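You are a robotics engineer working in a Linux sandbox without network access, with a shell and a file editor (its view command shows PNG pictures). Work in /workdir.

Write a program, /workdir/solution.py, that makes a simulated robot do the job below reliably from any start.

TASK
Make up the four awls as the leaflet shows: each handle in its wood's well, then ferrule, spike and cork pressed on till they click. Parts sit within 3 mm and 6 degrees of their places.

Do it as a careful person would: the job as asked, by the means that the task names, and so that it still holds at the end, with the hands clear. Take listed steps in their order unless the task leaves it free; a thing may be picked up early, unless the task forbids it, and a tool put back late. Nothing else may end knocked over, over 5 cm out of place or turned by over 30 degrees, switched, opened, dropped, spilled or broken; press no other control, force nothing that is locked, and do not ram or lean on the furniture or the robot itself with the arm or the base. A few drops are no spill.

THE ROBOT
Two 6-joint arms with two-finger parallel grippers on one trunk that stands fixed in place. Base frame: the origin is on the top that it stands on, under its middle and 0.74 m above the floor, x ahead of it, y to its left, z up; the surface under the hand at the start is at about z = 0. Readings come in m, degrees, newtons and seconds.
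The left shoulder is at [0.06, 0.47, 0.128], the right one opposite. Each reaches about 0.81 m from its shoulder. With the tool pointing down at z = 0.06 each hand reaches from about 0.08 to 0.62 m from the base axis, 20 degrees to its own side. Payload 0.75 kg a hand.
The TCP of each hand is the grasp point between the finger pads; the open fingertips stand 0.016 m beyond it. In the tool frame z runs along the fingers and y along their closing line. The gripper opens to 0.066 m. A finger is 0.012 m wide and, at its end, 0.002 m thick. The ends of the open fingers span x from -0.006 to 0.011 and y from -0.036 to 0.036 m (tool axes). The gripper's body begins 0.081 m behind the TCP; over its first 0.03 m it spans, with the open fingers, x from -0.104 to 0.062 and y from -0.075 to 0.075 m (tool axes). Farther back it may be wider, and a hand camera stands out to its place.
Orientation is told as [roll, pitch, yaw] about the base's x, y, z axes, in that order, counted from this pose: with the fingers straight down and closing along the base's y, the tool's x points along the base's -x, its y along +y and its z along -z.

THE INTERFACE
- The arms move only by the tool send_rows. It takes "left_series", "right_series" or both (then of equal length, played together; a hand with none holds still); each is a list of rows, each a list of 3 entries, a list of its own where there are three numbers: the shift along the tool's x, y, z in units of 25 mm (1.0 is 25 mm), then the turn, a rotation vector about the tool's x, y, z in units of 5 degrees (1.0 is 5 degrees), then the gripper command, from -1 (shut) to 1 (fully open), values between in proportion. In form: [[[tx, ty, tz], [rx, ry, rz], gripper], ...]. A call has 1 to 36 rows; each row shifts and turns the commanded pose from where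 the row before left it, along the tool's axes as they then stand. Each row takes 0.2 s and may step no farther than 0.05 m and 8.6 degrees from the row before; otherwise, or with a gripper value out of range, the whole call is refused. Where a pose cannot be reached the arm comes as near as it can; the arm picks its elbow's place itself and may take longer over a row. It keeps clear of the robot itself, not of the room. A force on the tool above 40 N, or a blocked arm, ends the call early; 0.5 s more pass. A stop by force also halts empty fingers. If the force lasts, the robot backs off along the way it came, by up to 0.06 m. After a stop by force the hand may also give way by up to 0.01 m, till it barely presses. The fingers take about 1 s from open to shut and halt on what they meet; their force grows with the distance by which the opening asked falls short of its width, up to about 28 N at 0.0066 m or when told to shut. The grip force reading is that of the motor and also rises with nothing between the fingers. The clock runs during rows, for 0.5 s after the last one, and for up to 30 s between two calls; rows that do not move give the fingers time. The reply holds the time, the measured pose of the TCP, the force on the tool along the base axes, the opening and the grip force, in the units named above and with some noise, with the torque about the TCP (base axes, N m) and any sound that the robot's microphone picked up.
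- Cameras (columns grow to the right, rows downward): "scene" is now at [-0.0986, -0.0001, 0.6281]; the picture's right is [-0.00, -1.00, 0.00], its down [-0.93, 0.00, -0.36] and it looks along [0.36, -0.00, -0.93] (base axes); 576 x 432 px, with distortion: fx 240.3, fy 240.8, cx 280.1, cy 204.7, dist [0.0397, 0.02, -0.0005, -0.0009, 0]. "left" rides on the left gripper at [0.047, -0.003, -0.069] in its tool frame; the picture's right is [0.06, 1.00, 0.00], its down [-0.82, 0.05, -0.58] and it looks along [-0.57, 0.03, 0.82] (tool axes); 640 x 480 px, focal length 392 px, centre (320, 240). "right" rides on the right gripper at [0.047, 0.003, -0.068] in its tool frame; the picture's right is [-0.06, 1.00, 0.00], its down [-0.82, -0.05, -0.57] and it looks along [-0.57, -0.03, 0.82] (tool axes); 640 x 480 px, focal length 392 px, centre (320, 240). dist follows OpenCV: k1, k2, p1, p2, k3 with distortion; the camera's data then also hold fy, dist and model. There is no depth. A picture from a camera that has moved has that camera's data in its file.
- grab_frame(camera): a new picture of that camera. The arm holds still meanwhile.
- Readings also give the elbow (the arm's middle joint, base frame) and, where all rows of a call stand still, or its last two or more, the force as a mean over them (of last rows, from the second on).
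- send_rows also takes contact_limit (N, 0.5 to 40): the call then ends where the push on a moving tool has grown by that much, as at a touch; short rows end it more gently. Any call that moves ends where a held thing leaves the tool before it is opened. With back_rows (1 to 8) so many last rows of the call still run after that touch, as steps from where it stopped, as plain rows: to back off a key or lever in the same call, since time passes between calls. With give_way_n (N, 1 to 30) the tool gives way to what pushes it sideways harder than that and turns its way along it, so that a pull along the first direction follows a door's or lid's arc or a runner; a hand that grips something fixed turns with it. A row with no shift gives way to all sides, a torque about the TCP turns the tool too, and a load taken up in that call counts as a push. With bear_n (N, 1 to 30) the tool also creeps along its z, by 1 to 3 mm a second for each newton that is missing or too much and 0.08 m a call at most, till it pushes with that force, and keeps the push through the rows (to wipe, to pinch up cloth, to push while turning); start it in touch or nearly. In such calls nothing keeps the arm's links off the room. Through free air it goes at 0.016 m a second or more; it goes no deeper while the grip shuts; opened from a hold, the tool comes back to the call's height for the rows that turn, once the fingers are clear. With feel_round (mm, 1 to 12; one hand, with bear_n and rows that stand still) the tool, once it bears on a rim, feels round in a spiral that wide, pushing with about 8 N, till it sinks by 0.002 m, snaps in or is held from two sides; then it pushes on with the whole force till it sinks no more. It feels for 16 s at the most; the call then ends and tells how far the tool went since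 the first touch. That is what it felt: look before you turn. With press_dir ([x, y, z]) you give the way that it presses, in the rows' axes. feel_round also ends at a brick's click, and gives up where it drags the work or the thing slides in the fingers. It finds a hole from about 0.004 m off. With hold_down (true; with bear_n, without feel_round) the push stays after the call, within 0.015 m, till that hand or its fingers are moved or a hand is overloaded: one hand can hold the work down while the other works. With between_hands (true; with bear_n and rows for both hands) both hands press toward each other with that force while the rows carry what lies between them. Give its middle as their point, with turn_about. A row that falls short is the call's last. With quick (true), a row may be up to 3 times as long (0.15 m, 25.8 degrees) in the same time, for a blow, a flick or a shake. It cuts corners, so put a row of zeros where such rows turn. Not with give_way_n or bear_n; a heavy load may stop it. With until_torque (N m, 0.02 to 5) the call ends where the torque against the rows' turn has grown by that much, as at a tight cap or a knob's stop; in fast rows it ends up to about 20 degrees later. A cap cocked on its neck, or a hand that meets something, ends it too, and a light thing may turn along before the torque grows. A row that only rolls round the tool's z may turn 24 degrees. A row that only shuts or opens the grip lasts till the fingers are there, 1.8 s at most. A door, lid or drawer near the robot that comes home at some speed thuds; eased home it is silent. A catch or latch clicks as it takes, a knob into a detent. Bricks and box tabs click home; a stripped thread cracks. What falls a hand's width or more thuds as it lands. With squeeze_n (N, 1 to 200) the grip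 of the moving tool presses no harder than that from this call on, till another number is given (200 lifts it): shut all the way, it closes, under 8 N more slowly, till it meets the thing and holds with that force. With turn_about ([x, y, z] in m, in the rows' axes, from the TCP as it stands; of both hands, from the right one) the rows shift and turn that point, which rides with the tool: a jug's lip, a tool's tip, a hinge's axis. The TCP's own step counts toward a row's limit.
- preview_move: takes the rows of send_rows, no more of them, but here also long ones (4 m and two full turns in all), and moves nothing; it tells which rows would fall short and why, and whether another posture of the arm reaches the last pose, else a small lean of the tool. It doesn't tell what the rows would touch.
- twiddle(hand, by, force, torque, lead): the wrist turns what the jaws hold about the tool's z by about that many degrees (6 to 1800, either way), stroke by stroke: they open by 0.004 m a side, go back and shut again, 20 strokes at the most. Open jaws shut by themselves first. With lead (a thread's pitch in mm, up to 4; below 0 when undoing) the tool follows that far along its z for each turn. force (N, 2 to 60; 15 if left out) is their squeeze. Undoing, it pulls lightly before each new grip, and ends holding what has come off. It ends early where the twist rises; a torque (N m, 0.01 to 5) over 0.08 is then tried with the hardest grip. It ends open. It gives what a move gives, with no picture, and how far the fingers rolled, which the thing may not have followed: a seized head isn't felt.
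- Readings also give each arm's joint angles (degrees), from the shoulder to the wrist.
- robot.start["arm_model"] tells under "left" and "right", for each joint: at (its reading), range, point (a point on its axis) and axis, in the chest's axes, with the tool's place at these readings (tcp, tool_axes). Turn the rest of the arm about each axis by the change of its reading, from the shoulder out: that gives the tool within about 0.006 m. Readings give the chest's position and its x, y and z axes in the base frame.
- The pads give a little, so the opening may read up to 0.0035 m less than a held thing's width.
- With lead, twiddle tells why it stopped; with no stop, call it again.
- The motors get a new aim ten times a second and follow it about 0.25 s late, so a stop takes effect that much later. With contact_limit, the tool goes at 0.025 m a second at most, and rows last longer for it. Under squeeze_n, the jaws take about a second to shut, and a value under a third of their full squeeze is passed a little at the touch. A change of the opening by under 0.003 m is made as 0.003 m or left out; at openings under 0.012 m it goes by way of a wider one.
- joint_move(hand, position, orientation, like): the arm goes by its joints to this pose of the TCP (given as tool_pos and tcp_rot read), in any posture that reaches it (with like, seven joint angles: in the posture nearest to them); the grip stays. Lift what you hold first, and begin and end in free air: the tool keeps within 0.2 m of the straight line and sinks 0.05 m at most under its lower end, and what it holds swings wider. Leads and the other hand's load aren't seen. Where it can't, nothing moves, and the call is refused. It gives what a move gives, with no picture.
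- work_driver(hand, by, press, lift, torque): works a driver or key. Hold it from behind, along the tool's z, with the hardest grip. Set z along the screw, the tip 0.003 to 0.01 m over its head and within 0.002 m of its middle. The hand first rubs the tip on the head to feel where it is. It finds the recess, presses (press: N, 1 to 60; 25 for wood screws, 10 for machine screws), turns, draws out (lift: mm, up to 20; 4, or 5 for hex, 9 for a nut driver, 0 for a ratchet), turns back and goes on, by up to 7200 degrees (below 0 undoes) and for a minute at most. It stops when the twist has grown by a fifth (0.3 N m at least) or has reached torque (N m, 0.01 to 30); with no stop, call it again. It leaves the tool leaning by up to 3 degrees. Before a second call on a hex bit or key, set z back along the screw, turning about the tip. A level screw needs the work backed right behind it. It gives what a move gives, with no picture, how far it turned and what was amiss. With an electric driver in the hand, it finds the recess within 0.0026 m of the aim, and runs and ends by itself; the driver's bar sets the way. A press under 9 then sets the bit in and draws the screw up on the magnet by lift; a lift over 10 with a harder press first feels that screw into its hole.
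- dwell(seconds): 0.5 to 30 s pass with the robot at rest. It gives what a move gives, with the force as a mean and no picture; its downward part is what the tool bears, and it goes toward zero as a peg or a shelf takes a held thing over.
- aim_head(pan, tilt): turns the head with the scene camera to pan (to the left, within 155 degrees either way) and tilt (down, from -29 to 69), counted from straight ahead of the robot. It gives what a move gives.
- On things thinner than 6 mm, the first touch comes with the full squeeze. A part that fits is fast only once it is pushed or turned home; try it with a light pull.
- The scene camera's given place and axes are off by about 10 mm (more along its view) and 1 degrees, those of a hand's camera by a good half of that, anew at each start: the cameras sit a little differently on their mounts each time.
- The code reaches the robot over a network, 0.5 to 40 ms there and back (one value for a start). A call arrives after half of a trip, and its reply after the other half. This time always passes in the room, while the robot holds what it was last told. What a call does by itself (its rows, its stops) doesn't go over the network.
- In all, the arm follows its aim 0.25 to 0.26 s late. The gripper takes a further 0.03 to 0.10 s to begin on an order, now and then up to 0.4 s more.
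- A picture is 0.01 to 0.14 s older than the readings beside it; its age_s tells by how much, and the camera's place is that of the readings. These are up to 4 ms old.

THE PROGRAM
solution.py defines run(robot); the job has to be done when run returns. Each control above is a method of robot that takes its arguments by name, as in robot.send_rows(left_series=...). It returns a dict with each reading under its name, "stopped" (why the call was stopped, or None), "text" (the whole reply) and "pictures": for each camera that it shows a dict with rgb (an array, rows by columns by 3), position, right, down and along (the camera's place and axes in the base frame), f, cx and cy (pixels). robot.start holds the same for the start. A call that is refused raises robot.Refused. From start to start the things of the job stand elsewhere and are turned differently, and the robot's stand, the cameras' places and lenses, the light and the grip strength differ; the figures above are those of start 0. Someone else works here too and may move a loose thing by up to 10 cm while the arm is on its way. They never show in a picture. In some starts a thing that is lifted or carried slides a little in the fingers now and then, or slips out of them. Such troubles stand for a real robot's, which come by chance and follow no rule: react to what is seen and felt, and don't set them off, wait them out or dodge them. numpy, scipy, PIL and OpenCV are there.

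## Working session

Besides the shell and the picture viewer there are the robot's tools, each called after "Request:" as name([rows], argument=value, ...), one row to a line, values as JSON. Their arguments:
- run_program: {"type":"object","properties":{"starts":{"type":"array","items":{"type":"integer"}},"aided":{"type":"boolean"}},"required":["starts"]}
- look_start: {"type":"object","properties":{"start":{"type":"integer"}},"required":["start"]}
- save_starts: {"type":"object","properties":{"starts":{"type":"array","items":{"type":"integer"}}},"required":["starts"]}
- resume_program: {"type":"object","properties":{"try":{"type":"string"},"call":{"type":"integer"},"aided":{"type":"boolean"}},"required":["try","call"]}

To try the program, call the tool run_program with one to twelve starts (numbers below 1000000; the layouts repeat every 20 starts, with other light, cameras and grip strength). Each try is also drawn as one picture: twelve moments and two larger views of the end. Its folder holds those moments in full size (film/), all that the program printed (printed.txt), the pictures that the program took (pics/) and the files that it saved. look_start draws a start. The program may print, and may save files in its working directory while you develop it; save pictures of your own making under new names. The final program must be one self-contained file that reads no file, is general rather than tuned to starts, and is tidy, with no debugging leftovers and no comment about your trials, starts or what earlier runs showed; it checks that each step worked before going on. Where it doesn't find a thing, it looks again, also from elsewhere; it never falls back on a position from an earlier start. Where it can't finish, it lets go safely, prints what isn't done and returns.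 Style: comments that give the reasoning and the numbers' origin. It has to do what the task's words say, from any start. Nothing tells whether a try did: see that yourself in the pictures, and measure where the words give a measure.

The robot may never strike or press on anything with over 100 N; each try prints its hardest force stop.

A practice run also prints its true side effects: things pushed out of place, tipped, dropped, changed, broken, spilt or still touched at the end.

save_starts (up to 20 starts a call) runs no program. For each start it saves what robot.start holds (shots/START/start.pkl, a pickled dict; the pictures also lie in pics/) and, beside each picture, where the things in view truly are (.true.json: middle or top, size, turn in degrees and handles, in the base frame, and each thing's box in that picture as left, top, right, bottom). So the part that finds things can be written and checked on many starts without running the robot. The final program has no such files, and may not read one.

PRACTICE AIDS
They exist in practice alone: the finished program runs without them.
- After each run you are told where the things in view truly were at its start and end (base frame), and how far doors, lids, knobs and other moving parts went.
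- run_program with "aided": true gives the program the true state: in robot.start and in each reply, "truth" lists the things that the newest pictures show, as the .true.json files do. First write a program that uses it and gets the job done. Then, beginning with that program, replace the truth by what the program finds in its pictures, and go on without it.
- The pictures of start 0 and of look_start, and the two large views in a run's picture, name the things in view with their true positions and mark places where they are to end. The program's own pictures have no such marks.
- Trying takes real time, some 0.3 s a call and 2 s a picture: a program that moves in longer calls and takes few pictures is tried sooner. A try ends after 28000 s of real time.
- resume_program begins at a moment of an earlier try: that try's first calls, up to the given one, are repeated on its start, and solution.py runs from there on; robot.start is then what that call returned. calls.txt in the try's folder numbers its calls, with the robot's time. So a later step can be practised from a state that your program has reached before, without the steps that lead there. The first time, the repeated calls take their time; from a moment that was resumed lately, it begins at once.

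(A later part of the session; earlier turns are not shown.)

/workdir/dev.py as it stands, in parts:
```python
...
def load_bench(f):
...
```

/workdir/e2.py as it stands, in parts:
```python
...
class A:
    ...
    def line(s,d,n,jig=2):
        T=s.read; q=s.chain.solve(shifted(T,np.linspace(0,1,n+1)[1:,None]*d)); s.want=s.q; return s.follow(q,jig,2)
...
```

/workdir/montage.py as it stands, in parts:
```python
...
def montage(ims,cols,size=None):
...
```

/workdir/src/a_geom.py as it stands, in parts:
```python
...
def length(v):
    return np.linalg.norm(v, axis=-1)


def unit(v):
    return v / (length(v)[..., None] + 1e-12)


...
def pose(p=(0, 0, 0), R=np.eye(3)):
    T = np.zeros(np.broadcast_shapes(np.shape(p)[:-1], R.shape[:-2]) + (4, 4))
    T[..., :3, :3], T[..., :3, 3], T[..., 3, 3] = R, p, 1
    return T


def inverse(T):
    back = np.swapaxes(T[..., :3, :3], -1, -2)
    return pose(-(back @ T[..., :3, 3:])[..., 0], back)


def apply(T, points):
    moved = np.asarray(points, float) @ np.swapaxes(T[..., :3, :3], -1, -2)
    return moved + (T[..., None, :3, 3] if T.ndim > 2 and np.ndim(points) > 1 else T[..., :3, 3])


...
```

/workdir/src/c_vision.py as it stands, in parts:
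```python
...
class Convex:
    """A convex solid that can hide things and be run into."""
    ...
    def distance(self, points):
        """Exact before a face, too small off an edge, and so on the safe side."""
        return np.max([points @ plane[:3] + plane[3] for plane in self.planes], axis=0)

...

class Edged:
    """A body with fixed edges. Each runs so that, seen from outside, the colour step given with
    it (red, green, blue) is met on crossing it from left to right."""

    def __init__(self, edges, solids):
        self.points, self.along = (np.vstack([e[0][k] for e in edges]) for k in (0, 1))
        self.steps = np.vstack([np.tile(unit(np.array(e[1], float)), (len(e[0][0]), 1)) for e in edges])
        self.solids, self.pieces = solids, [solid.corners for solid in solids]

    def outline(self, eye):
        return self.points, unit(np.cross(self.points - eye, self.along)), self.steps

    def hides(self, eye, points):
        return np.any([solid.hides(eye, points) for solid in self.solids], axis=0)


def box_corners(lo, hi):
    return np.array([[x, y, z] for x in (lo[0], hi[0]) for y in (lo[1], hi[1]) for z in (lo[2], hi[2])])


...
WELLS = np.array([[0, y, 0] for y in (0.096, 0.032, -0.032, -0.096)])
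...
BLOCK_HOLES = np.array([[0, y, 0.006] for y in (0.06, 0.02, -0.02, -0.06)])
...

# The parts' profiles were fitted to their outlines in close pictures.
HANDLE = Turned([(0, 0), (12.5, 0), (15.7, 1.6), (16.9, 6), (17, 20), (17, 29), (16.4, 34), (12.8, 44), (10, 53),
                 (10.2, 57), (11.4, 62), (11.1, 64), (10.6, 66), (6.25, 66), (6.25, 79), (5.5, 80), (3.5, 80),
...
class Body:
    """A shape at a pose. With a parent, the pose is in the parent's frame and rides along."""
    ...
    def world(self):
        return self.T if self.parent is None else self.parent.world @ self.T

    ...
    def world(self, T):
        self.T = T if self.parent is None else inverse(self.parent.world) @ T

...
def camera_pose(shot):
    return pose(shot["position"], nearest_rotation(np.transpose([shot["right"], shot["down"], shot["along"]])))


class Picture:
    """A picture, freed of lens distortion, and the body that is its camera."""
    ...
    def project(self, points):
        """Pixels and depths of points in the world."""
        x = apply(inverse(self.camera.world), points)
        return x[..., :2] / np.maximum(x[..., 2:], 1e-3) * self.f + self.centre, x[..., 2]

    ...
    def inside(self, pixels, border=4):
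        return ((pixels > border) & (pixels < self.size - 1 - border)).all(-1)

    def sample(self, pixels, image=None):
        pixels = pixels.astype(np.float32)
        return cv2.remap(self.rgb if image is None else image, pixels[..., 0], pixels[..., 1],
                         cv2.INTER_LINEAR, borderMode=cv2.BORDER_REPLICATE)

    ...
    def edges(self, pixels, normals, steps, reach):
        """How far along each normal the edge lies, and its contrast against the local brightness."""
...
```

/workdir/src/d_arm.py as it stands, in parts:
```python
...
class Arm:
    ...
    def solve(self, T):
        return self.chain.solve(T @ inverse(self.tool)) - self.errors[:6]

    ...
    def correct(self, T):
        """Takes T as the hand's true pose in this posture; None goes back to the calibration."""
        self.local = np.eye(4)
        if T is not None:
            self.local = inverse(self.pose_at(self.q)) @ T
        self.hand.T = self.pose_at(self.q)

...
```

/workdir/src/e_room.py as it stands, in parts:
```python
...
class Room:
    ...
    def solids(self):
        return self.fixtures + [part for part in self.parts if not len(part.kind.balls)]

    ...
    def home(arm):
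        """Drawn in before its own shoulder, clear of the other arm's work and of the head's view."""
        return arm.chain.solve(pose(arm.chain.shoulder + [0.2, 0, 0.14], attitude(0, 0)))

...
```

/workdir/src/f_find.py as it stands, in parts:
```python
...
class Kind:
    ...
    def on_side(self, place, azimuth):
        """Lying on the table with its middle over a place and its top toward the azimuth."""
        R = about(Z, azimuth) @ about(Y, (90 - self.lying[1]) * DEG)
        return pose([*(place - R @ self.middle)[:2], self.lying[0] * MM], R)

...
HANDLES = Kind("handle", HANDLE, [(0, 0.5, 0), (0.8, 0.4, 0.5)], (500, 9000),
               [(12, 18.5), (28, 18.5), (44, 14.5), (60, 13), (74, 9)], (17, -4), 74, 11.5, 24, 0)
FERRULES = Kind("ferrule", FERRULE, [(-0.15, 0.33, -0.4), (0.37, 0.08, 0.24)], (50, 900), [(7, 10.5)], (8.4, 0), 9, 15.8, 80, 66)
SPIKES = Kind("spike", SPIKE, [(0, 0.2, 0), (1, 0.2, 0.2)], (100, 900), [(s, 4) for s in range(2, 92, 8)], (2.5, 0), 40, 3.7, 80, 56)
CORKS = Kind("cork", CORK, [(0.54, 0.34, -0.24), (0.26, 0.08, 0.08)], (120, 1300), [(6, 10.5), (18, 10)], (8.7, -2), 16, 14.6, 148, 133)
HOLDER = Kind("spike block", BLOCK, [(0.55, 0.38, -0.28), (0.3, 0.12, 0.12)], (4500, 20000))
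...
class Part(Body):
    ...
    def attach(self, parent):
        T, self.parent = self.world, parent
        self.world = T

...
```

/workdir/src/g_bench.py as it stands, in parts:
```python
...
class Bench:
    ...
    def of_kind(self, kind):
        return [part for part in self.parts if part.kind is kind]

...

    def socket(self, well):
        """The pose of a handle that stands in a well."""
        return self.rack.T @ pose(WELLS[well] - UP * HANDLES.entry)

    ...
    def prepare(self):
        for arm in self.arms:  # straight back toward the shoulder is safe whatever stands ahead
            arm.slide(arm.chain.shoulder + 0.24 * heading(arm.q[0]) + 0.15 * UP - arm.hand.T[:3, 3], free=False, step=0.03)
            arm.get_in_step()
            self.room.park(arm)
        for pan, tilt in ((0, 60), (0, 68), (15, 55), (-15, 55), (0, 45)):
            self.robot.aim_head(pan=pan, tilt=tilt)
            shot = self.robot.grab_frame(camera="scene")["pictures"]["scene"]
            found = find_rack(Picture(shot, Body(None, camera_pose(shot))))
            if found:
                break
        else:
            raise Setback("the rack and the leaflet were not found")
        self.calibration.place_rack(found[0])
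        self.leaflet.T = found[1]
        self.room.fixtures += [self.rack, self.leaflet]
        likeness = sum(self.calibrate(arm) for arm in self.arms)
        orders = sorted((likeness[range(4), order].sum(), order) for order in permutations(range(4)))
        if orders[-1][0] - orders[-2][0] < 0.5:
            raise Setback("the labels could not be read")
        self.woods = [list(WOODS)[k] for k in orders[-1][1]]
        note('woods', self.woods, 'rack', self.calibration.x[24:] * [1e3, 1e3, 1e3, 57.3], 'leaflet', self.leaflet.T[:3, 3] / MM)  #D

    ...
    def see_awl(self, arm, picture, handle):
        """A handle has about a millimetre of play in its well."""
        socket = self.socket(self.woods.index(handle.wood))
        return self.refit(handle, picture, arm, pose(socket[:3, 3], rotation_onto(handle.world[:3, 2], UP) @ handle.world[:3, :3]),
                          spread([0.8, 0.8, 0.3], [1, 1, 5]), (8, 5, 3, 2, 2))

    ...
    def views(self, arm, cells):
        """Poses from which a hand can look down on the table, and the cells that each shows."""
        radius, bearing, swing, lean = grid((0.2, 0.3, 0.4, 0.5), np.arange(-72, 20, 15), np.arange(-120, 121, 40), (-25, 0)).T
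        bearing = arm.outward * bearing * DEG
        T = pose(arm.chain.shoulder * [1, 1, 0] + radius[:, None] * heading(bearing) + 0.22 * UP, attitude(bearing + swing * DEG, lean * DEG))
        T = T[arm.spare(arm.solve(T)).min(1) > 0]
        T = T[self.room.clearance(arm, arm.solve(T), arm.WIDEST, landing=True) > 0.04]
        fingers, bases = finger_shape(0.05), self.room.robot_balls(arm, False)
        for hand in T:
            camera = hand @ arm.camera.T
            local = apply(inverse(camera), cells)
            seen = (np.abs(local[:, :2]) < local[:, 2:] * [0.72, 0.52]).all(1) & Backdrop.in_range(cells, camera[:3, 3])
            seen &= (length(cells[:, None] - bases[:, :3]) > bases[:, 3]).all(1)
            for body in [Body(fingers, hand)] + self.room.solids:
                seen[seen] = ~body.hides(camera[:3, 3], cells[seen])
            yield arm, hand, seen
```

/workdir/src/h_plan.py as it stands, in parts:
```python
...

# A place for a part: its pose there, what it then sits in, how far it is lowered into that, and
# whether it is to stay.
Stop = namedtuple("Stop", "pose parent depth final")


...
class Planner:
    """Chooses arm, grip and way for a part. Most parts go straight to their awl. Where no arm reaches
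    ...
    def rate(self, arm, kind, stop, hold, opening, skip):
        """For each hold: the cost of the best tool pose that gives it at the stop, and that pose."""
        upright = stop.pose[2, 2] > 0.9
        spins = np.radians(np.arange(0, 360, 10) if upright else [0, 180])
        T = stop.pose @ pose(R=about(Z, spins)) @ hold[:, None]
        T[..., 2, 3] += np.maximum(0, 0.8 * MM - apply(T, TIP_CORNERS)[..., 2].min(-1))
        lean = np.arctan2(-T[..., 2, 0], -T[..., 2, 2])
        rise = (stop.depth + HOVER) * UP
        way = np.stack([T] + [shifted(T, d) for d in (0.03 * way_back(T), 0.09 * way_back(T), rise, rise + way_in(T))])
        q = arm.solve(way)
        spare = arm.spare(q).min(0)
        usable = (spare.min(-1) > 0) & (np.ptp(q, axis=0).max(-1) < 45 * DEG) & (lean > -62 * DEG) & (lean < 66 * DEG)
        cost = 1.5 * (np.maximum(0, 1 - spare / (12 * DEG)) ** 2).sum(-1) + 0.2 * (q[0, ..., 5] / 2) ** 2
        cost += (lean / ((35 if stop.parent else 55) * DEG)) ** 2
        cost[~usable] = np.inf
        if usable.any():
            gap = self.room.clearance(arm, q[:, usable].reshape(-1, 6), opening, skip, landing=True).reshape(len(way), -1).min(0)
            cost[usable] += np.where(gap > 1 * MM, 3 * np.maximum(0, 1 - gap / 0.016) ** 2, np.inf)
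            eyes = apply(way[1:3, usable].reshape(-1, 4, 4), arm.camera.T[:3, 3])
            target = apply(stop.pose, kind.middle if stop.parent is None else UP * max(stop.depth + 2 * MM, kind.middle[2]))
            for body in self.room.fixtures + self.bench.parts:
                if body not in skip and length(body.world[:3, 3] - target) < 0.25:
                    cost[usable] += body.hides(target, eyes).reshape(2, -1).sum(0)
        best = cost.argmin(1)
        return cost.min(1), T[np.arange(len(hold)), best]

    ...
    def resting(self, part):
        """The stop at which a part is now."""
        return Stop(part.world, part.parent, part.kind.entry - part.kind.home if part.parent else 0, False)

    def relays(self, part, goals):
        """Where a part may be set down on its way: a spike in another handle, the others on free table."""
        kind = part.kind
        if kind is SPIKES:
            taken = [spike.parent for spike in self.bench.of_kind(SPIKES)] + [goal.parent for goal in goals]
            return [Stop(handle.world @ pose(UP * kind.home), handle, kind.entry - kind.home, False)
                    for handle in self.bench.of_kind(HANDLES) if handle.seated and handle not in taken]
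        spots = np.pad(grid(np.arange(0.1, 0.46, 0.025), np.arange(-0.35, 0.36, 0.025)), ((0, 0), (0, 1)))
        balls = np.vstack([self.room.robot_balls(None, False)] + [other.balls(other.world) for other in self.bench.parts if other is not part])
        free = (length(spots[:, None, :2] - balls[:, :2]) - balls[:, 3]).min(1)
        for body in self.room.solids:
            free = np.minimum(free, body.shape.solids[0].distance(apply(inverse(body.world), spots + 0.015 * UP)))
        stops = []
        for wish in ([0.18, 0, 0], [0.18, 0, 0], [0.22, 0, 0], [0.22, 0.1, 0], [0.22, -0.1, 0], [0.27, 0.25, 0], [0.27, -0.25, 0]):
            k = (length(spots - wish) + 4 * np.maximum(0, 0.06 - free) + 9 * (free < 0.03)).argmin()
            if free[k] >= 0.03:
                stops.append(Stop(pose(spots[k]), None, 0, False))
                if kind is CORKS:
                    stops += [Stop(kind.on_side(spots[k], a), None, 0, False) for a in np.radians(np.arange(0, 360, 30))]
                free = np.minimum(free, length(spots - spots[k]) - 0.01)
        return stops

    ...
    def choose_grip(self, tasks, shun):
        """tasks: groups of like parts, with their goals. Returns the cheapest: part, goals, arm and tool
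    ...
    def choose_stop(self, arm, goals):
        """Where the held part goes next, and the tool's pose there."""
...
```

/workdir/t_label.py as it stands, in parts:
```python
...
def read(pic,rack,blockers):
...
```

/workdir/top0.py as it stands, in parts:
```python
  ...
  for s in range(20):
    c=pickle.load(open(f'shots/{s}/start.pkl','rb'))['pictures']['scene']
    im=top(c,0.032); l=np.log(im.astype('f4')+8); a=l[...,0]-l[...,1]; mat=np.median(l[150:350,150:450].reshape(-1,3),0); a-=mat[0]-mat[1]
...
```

```bash
cd /workdir && cat devhook.py dev.py e4.py montage.py; python -c "
import cv2,numpy as np
a=[cv2.imread('runs/024_start6/pics/%d_scene.png'%i) for i in (106,102,104)]
cv2.imwrite('v/m.png',np.hstack(a))"
```

```text
# ======== development only ========
import pickle, time, sys, os, traceback
np.set_printoptions(precision=1, suppress=True, linewidth=190, floatmode='fixed')
TW = np.array([1e3, 1e3, 1e3, 57.3, 57.3, 57.3])
DEV = {}
def note(*a):
    r = DEV.get('robot')
    print('[%d]' % len(r.log) if r else '', *[('%.2f' % x if isinstance(x, (float, np.floating)) else x) for x in a], flush=True)
class Logged:
    """Logs every call; pictures go to files so that the log stays small."""
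    def __init__(self, robot, replay=None, upto=0):
        self.real = robot; self.log = [('start', {}, robot.start)] if replay is None else replay[:1]
        self.replay, self.upto = replay, upto; self.start = self.last = self.log[0][2]; self.Refused = getattr(robot, 'Refused', KeyError); self.spent = 0
        self.states = {}; self.truth = []; DEV['robot'] = self
    def __getattr__(self, name):
        def call(**kw):
            n = len(self.log)
            if n <= self.upto:
                assert self.replay[n][0] == name, (n, name, self.replay[n][0]); rep = self.replay[n][2]
            else:
                if self.real is None: raise SystemExit
                t = time.time()
                try: rep = getattr(self.real, name)(**kw)
                except self.Refused as e:
                    note('REFUSED', name, e); raise
                self.spent += time.time() - t
            self.log.append((name, kw, rep))
            if name != 'grab_frame': self.last = rep
            elif rep.get('truth'): self.truth = rep['truth']
            if rep.get('stopped') or rep.get('heard'): note('!!', rep.get('stopped'), rep.get('heard'))
            return rep
        return call
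def dump_bench(b):
    return dict(x=b.calibration.x.copy(), leaflet=b.leaflet.T, woods=b.woods, start={k: v for k, v in b.robot.start.items()},
                cams=[a.camera.T for a in b.arms], parts=[(p.kind.name, p.wood, p.world, p.parent.kind.name if isinstance(p.parent, Part) else None) for p in b.parts])
import pickle, glob, json, sys, time
from montage import *
exec(''.join(open(f).read() for f in sorted(glob.glob('/workdir/src/[a-y]_*.py'))))
np.set_printoptions(precision=2, suppress=True, linewidth=190, floatmode='fixed')
TW=np.array([1e3,1e3,1e3,57.3,57.3,57.3])
def overlay(pic,bodies,blockers,crop=None,zoom=1,gain=1.0,flip=True):
    im=np.clip(pic.rgb[:,:,::-1]*gain,0,255).astype('u1'); o=np.zeros(2)
    if crop is not None:
        (u,v),h=crop; u=int(np.clip(u,h,pic.size[0]-h)); v=int(np.clip(v,h,pic.size[1]-h)); im=im[v-h:v+h,u-h:u+h]; o=np.array([u-h,v-h])
    im=cv2.resize(im,None,fx=zoom,fy=zoom,interpolation=cv2.INTER_CUBIC)
    for b,col in zip(bodies,[(0,0,255),(0,255,0),(255,0,255),(255,255,0),(0,255,255)]*9):
        for u in pic.outline(b,blockers)[1]: cv2.circle(im,tuple(int(round(a)) for a in (u-o+.5)*zoom-.5),1 if zoom>2 else 0,col,-1)
    return im[::-1,::-1].copy() if flip else im
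def logpic(e):
    hand=Body(finger_shape(e['opening']),e['hand']); cam=Body(None,e['cam'],hand); return Picture(e['shot'],cam),hand
def section(pic,T,half,z0,z1,res=8,gain=1.0):
    z=T[:3,2]; x=unit(np.cross(z,pic.eye-T[:3,3]))
    u,v=np.meshgrid(np.arange(-half*res,half*res+1)/res,np.arange(z1*res,z0*res-1,-1)/res)
    P=T[:3,3]+u[...,None]*MM*x+v[...,None]*MM*z; px=pic.project(P)[0].astype('f4')
    return np.clip(cv2.remap(pic.rgb,px[...,0],px[...,1],cv2.INTER_CUBIC)[:,:,::-1]*gain,0,255).astype('u1')
def hcat(ims):
    h=max(i.shape[0] for i in ims); return np.hstack([np.pad(i,((0,h-i.shape[0]),(0,4),(0,0))) for i in ims])
def sets():
    return {int(f.split('start')[1].split('/')[0]):pickle.load(open(f,'rb')) for f in sorted(glob.glob('/workdir/runs/02[01]*/pics.pkl'))}
def note(*a): print(*[('%.2f' % x if isinstance(x, (float, np.floating)) else x) for x in a])
KN={k.name:k for k in (HANDLES,FERRULES,SPIKES,CORKS,HOLDER)}
class Fake:
    def __init__(self,start): self.start=start
def load_bench(f):
    d=pickle.load(open(f,'rb')); b=Bench(Fake(d['start'])); c=b.calibration; c.x[:]=d['x']; c.rack.T=pose(c.x[24:27],about(Z,c.x[27])); b.leaflet.T=d['leaflet']; b.woods=d['woods']
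    b.room.fixtures+=[b.rack,b.leaflet]
    for a,T in zip(b.arms,d['cams']): a.camera.T=T; a.q=b.room.home(a); a.correct(None)
    for n,w,T,par in d['parts']:
        p=Part(KN[n],T); p.wood=w; b.parts.append(p)
        if par: p.attach(b.of_kind(HOLDER)[0])
    return b
def run(robot):
    robot=Logged(robot); t0=time.time(); b=Bench(robot)
    try:
        b.prepare()
        ok=b.search(lambda: all(len(b.of_kind(k))>=4 for k in (HANDLES,FERRULES,SPIKES,CORKS)))
        print('RESULT',ok,[len(b.of_kind(k)) for k in (HANDLES,FERRULES,SPIKES,CORKS)])
    except Exception: traceback.print_exc(file=sys.stdout)
    finally:
        pickle.dump(dump_bench(b),open('bench.pkl','wb')); print('spent',robot.spent,time.time()-t0,len(robot.log),robot.last['t']); print(' '*2700)
import cv2,sys,numpy as np
def montage(ims,cols,size=None):
    if size: ims=[cv2.resize(i,size,interpolation=cv2.INTER_AREA if size[0]<i.shape[1] else cv2.INTER_CUBIC) for i in ims]
    h=max(i.shape[0] for i in ims); w=max(i.shape[1] for i in ims)
    rows=(len(ims)+cols-1)//cols
    out=np.zeros((rows*h,cols*w,3),np.uint8)
    for k,i in enumerate(ims):
        out[k//cols*h:k//cols*h+i.shape[0],k%cols*w:k%cols*w+i.shape[1]]=i
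    return out
```

View /workdir/v/m.png

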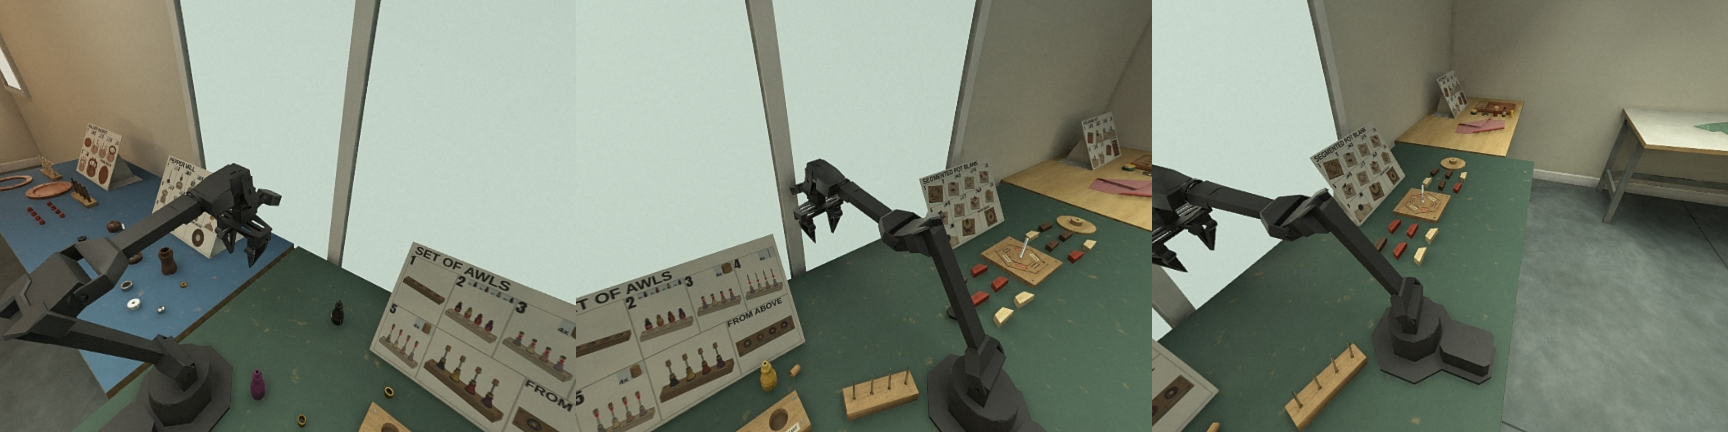

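```bash
cd /workdir && ls shots shots/0 shots/0/pics; cat runs/024_start6/pics/102_scene.json; python - <<'E'
import pickle,numpy as np
T=pickle.load(open('allT.pkl','rb'))
print(type(T)); k=list(T)[0] if isinstance(T,dict) else 0
print(T[k] if not isinstance(T[k],dict) else {a:b for a,b in list(T[k].items())[:30]})
E
```

```text
shots:
0
1
10
11
12
13
14
15
16
17
18
19
2
3
4
5
6
7
8
9

shots/0:
pics
start.pkl

shots/0/pics:
000_left.json
000_left.png
000_left.true.json
000_right.json
000_right.png
000_right.true.json
000_scene.json
000_scene.png
000_scene.true.json
{"position": [-0.0752, -0.0594, 0.6862], "right": [-0.5731, -0.8195, 0.0], "down": [-0.4086, 0.2858, -0.8668], "along": [0.7104, -0.4968, -0.4986], "f": 278.8, "cx": 280.1, "cy": 204.7, "fy": 279.4, "dist": [0.0397, 0.02, -0.0005, -0.0009, 0], "model": "radial", "age_s": 0.044}<class 'dict'>
[{'name': 'blackwood handle', 'centre': [0.153, 0.104, 0.04], 'size': [0.034, 0.034, 0.08], 'yaw': 146.0, 'tilt': 0, 'foot_top_z': [0.0, 0.08]}, {'name': 'boxwood handle', 'centre': [0.339, 0.286, 0.04], 'size': [0.034, 0.034, 0.08], 'yaw': 69.0, 'tilt': 0, 'foot_top_z': [0.0, 0.08], 'box': [550, 35, 640, 108]}, {'name': 'padauk handle', 'centre': [0.1, 0.201, 0.04], 'size': [0.034, 0.034, 0.08], 'yaw': -155.0, 'tilt': 0, 'foot_top_z': [0.0, 0.08]}, {'name': 'purpleheart handle', 'centre': [0.224, 0.299, 0.04], 'size': [0.034, 0.034, 0.08], 'yaw': 80.0, 'tilt': 0, 'foot_top_z': [0.0, 0.08]}, {'name': 'brass ferrule', 'centre': [0.456, 0.331, 0.007], 'size': [0.016, 0.016, 0.014], 'yaw': -29.0, 'tilt': 0, 'foot_top_z': [0.0, 0.014], 'box': [557, 203, 587, 229]}, {'name': 'steel spike', 'centre': [0.394, -0.154, 0.052], 'size': [0.005, 0.005, 0.092], 'yaw': 87.0, 'tilt': 0, 'foot_top_z': [0.006, 0.098]}, {'name': 'cork guard',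 'centre': [0.25, -0.162, 0.008], 'size': [0.017, 0.017, 0.024], 'yaw': -45.0, 'tilt': 91, 'foot_top_z': [0.0, 0.017]}, {'name': 'brass ferrule', 'centre': [0.187, 0.167, 0.007], 'size': [0.016, 0.016, 0.014], 'yaw': -120.0, 'tilt': 0, 'foot_top_z': [0.0, 0.014]}, {'name': 'steel spike', 'centre': [0.392, -0.194, 0.052], 'size': [0.005, 0.005, 0.092], 'yaw': 87.0, 'tilt': 0, 'foot_top_z': [0.006, 0.098]}, {'name': 'cork guard', 'centre': [0.385, -0.344, 0.008], 'size': [0.017, 0.017, 0.024], 'yaw': 2.0, 'tilt': 91, 'foot_top_z': [0.0, 0.017]}, {'name': 'brass ferrule', 'centre': [0.223, 0.214, 0.007], 'size': [0.016, 0.016, 0.014], 'yaw': -41.0, 'tilt': 0, 'foot_top_z': [0.0, 0.014]}, {'name': 'steel spike', 'centre': [0.39, -0.234, 0.052], 'size': [0.005, 0.005, 0.092], 'yaw': 87.0, 'tilt': 0, 'foot_top_z': [0.006, 0.098]}, {'name': 'cork guard', 'centre': [0.088, -0.091, 0.008], 'size': [0.017, 0.017, 0.024], 'yaw': -7.0, 'tilt': 91, 'foot_top_z': [0.0, 0.017]}, {'name': 'brass ferrule', 'centre': [0.253, -0.239, 0.007], 'size': [0.016, 0.016, 0.014], 'yaw': 32.0, 'tilt': 0, 'foot_top_z': [0.0, 0.014]}, {'name': 'steel spike', 'centre': [0.389, -0.274, 0.052], 'size': [0.005, 0.005, 0.092], 'yaw': 87.0, 'tilt': 0, 'foot_top_z': [0.006, 0.098]}, {'name': 'cork guard', 'centre': [0.187, 0.014, 0.008], 'size': [0.017, 0.017, 0.024], 'yaw': 167.0, 'tilt': 91, 'foot_top_z': [0.0, 0.017]}]
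```

```bash
cd /workdir && cat > top1.py <<'E'
from dev import *
ims=[]
for s in range(20):
    st=pickle.load(open(f'shots/{s}/start.pkl','rb')); shot=st['pictures']['scene']
    p=Picture(shot,Body(None,camera_pose(shot)))
    x,y=np.meshgrid(np.arange(0.95,0.2,-0.003),np.arange(0.75,-0.75,-0.003),indexing='ij')
    px=p.project(np.stack([x,y,0*x],-1))[0]
    im=np.clip(p.sample(px)[:,:,::-1]*1.2,0,255).astype('u1').copy(); im[~p.inside(px,0)]=0
    for xx in (0.6,0.7,0.8): cv2.line(im,(0,int((0.95-xx)/0.003)),(25,int((0.95-xx)/0.003)),(0,0,255),1); cv2.line(im,(475,int((0.95-xx)/0.003)),(500,int((0.95-xx)/0.003)),(0,0,255),1)
    cv2.putText(im,str(s),(30,20),0,0.7,(0,0,255),2); ims.append(im)
cv2.imwrite('v/m.png',montage(ims,4))
E
python top1.py
```

```text
(no output)
```

View /workdir/v/m.png

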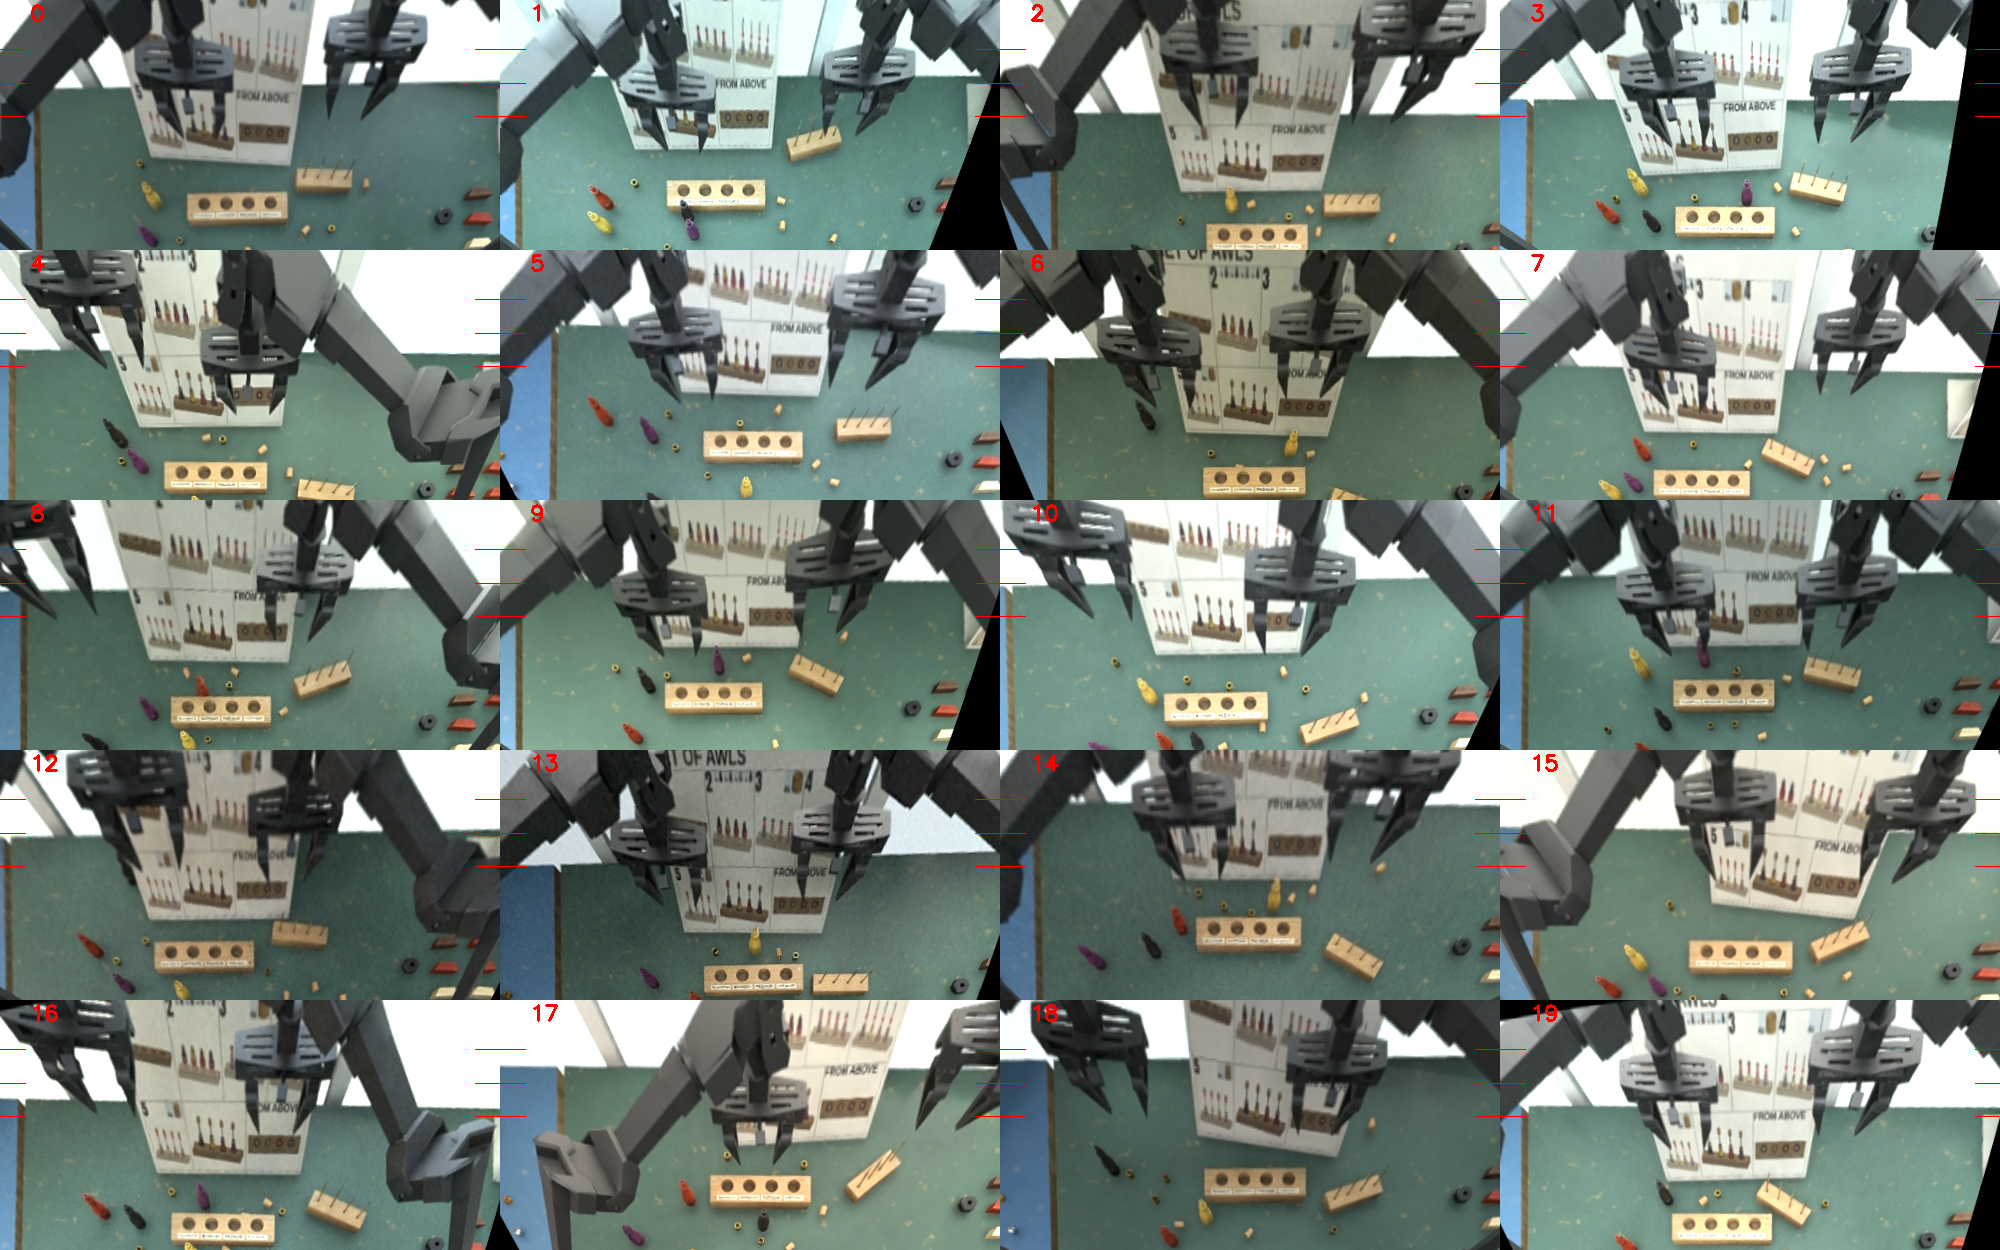

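```bash
cd /workdir && python - <<'E'
import re
def sub(f,a,b,n=1):
    s=open(f).read(); assert s.count(a)>=1,(f,a); open(f,'w').write(s.replace(a,b) if n==0 else s.replace(a,b,n))
f='src/c_vision.py'
sub(f,'''class Edged:
    """A body with fixed edges. Each runs so that, seen from outside, the colour step given with
    it (red, green, blue) is met on crossing it from left to right."""

    def __init__(self, edges, solids):
        self.points, self.along = (np.vstack([e[0][k] for e in edges]) for k in (0, 1))
        self.steps = np.vstack([np.tile(unit(np.array(e[1], float)), (len(e[0][0]), 1)) for e in edges])
        self.solids, self.pieces = solids, [solid.corners for solid in solids]

    def outline(self, eye):
        return self.points, unit(np.cross(self.points - eye, self.along)), self.steps

    def hides(self, eye, points):
        return np.any([solid.hides(eye, points) for solid in self.solids], axis=0)
''','''class Compound:
    """A shape made of convex solids."""

    def __init__(self, solids):
        self.solids, self.pieces = solids, [solid.corners for solid in solids]

    def hides(self, eye, points):
        return np.any([solid.hides(eye, points) for solid in self.solids], axis=0)


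class Edged(Compound):
    """A shape with fixed edges. Each runs so that, seen from outside, the colour step given with
    it (red, green, blue) is met on crossing it from left to right."""

    def __init__(self, edges, solids):
        super().__init__(solids)
        self.points, self.along = (np.vstack([e[0][k] for e in edges]) for k in (0, 1))
        self.steps = np.vstack([np.tile(unit(np.array(e[1], float)), (len(e[0][0]), 1)) for e in edges])

    def outline(self, eye):
        return self.points, unit(np.cross(self.points - eye, self.along)), self.steps
''')
sub(f,'''
# The parts' profiles''','''# The window behind the leaflet, and the neighbours' leaflets to either side. The origin is under the
# leaflet's front foot, in line with the rack.
WALLS = Compound([Convex(box_corners(*ends)) for ends in (((0.21, -1, -0.1), (0.6, 1, 1)), ((-0.1, 0.7, 0), (0.3, 1, 0.3)),
                                                          ((-0.1, -1, 0), (0.3, -0.7, 0.3)))])

# The parts' profiles''')
f='src/g_bench.py'
sub(f,"self.room.fixtures += [self.rack, self.leaflet]","self.room.fixtures += [self.rack, self.leaflet, Body(WALLS, pose(found[1][:3, 3] * [1, 0, 1]), self.rack)]")
sub(f,"np.arange(-72, 20, 15)","np.arange(-72, 5, 15)")
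sub('dev.py',"b.room.fixtures+=[b.rack,b.leaflet]","b.room.fixtures+=[b.rack,b.leaflet,Body(WALLS,pose(d['leaflet'][:3,3]*[1,0,1]),b.rack)]")
f='src/h_plan.py'
sub(f,'''# A place for a part: its pose there, what it then sits in, how far it is lowered into that, and
# whether it is to stay.
Stop = namedtuple("Stop", "pose parent depth final")
''','''
class Stop(Body):
    """A place for a part: its pose there, in the frame of what it then sits in, and whether it is to stay."""

    def __init__(self, kind, T, parent=None, final=False):
        super().__init__(kind.shape, T, parent)
        self.depth, self.final = kind.entry - kind.home if parent else 0, final

    @property
    def mouth(self):
        """Where the part's foot enters."""
        return apply(self.world, UP * self.depth)
''')
sub(f,"stop.pose","stop.world",0)
sub(f,"return Stop(part.world, part.parent, part.kind.entry - part.kind.home if part.parent else 0, False)","return Stop(part.kind, part.T, part.parent)")
sub(f,'''            taken = [spike.parent for spike in self.bench.of_kind(SPIKES)] + [goal.parent for goal in goals]
            return [Stop(handle.world @ pose(UP * kind.home), handle, kind.entry - kind.home, False)
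                    for handle in self.bench.of_kind(HANDLES) if handle.seated and handle not in taken]
''','''            stops = [Stop(kind, pose(UP * kind.home), handle) for handle in self.bench.of_kind(HANDLES) if handle.seated]
            stops += [Stop(kind, pose(hole), block) for block in self.bench.of_kind(HOLDER) for hole in BLOCK_HOLES]
            taken = self.bench.of_kind(SPIKES) + goals
            return [stop for stop in stops if all(length(stop.world[:3, 3] - other.world[:3, 3]) > 0.015 for other in taken)]
''')
sub(f,"Stop(pose(spots[k]), None, 0, False)","Stop(kind, pose(spots[k]))")
sub(f,"Stop(kind.on_side(spots[k], a), None, 0, False)","Stop(kind, kind.on_side(spots[k], a))")
sub(f,'''        for body in self.room.solids:
            free = np.minimum(free, body.shape.solids[0].distance(apply(inverse(body.world), spots + 0.015 * UP)))
''','''        for body in self.room.solids:
            free = np.min([free] + [solid.distance(apply(inverse(body.world), spots + 0.015 * UP)) for solid in body.shape.solids], axis=0)
''')
sub(f,"a spike in another handle, the others","a spike in another handle or the block, the others")
sub('src/g_bench.py','''        """The pose of a handle that stands in a well."""
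        return self.rack.T @ pose(WELLS[well] - UP * HANDLES.entry)''','''        """The pose, on the rack, of a handle that stands in its wood's well."""
        return pose(WELLS[self.woods.index(handle.wood)] - UP * HANDLES.entry)''')
sub('src/g_bench.py',"def socket(self, well)","def socket(self, handle)")
sub('src/g_bench.py',"socket = self.socket(self.woods.index(handle.wood))","socket = self.rack.T @ self.socket(handle)")
sub('src/f_find.py',"(17, -4), 74, 11.5","(17, -4), 75, 11.5")
E
cat > t_plan.py <<'E'
from dev import *
import resource
T_ALL=pickle.load(open('allT.pkl','rb'))
def goals(b,part):
    k=part.kind
    if k is HANDLES: return [Stop(k,b.socket(part),b.rack,True)]
    hs=[h for h in b.of_kind(HANDLES) if h.seated and not any(p.seated and p.parent is h for p in b.of_kind(k))]
    if k is SPIKES: hs=[max(hs,key=lambda h: length(h.middle-b.of_kind(HOLDER)[0].middle))]
    return [Stop(k,pose(UP*k.home),h,True) for h in hs]
def sim(b):
    P=Planner(b)
    for k in (HANDLES,FERRULES,SPIKES,CORKS):
        for it in range(12):
            todo=[p for p in b.of_kind(k) if not p.seated]
            if not todo: break
            t=time.time()
            tasks=[([p],goals(b,p)) for p in todo] if k is HANDLES else [(todo,goals(b,todo[0]))]
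            try: part,g,arm,T=P.choose_grip(tasks,lambda *a:0)
            except Setback as e: print('FAIL',k.name,e,[p.middle for p in todo]); break
            arm.q=arm.solve(T); arm.correct(None); part.attach(arm.hand); arm.held=part
            stop,T2=P.choose_stop(arm,g)
            part.parent=stop.parent; part.T=stop.T; part.seated=stop.final; arm.held=None
            arm.q=b.room.home(arm); arm.correct(None); print('   t %.1f'%(time.time()-t))
if __name__=='__main__':
    for f in sys.argv[1:]:
        print('=====',f); sim(load_bench(f))
    print(resource.getrusage(resource.RUSAGE_SELF).ru_maxrss/1e3)
E
python t_plan.py runs/023_start1/bench.pkl
```

```text
===== runs/023_start1/bench.pkl
plan handle [265.87 428.78  42.74] left 0.00 [0.00 0.00 0.00]
stop True [365.46 124.98  10.81] [0.00 0.00 1.00] 0.00 q [-48.83  35.11  70.96  -0.66  72.01  -0.67]
   t 1.6
plan handle [339.89 425.55  42.74] left 0.00 [0.00 0.00 0.00]
stop True [366.10  60.98  10.81] [0.00 0.00 1.00] 0.00 q [-53.57  45.49  53.61  -0.65  78.98   4.59]
   t 1.1
plan handle [299.52 179.37  42.74] left 0.00 [0.00 0.00 0.00]
stop True [364.83 188.98  10.81] [0.00 0.00 1.00] 0.00 q [-42.99  26.66  84.02  -0.67  67.40  -4.83]
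   t 0.7
plan handle [245.38 163.03  42.74] left 0.11 [ 0.00 10.00  0.03]
stop True [366.74  -3.01  10.81] [0.00 0.00 1.00] 0.08 q [-57.23  49.45  47.18  -1.12  71.46   1.02]
   t 0.3
plan ferrule [205.10 243.53   7.00] left 0.00 [0.00 0.00 0.00]
stop True [365.46 124.98  76.81] [0.00 0.00 1.00] 0.00 q [-48.83  35.11  70.96  -0.66  72.01  -0.67]
   t 1.3
plan ferrule [403.59 342.56   7.00] left 0.00 [0.00 0.00 0.00]
stop True [366.10  60.98  76.81] [0.00 0.00 1.00] 0.00 q [-53.57  45.49  53.61  -0.65  78.98   4.59]
   t 1.0
plan ferrule [171.65 284.58   7.00] left 0.01 [0.00 0.00 0.01]
stop True [364.83 188.98  76.81] [0.00 0.00 1.00] 0.00 q [-42.99  26.66  84.02  -0.67  67.40  -4.83]
   t 0.6
plan ferrule [192.43 367.70   7.00] left 0.71 [  0.00 -20.00   0.13]
stop True [366.74  -3.01  76.81] [0.00 0.00 1.00] 0.58 q [ -51.67   45.29   56.65  -17.01   63.25 -128.42]
   t 0.2
plan spike [ 538.04 -263.25   53.62] right 4.00 [ 1.00 10.00  0.23]
stop False [366.74  -3.01  66.81] [0.00 0.00 1.00] 3.77 q [55.43 47.75 46.05  2.05 76.94 -4.23]
   t 1.9
plan spike [366.74  -3.01 114.43] left 0.18 [ 0.00 10.00  0.10]
stop True [364.83 188.98  66.81] [0.00 0.00 1.00] 0.08 q [-43.30  18.99  91.17   0.03  57.94  -5.43]
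   t 0.7
plan spike [ 527.24 -224.74   53.62] right 2.49 [ 0.00 35.00  1.30]
stop True [365.46 124.98  66.81] [0.00 0.00 1.00] 1.19 q [62.28 55.28 38.96 -0.80 51.56  3.65]
   t 0.5
plan spike [ 516.44 -186.23   53.62] right 1.16 [ 0.00 20.00  0.50]
stop True [366.10  60.98  66.81] [0.00 0.00 1.00] 0.66 q [58.94 52.97 38.44  1.51 69.32 -0.62]
   t 0.4
plan spike [ 505.64 -147.71   53.62] right 0.81 [ 0.00 20.00  0.49]
stop True [366.74  -3.01  66.81] [0.00 0.00 1.00] 0.33 q [55.13 39.74 61.47  3.03 59.57 -4.96]
   t 0.3
plan cork [ 233.78 -262.51    8.28] right 3.07 [  0.00 -50.00   0.91]
stop True [366.74  -3.01 143.81] [0.00 0.00 1.00] 2.16 q [38.72 44.41 56.22 52.59 77.06 87.81]
   t 0.6
plan cork [ 179.02 -183.52    8.28] right 4.79 [ 0.00 55.00  1.37]
stop True [366.10  60.98 143.81] [0.00 0.00 1.00] 3.41 q [ 48.39  37.51  69.66  57.03  40.99 -74.42]
   t 2.8
plan cork [ 272.32 -110.24    8.28] right 5.59 [  0.00 -55.00   1.56]
stop True [365.46 124.98 143.81] [0.00 0.00 1.00] 4.02 q [  71.89   49.55   50.09  -47.91   46.64 -113.52]
   t 4.8
plan cork [ 349.18 -101.04    8.28] right 8.48 [ 1.00 75.00  0.59]
stop False [169.02 -10.36   8.70] [ 0.50  0.87 -0.03] 7.89 q [73.20 58.72 46.61  5.46 91.96 13.66]
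   t 4.4
plan cork [175.00   0.00   8.28] left 2.89 [  0.00 -45.00   1.17]
stop True [364.83 188.98 143.81] [0.00 0.00 1.00] 1.72 q [-22.49  28.92  78.69 -43.23  87.17 -67.44]
   t 0.2
399.768
```

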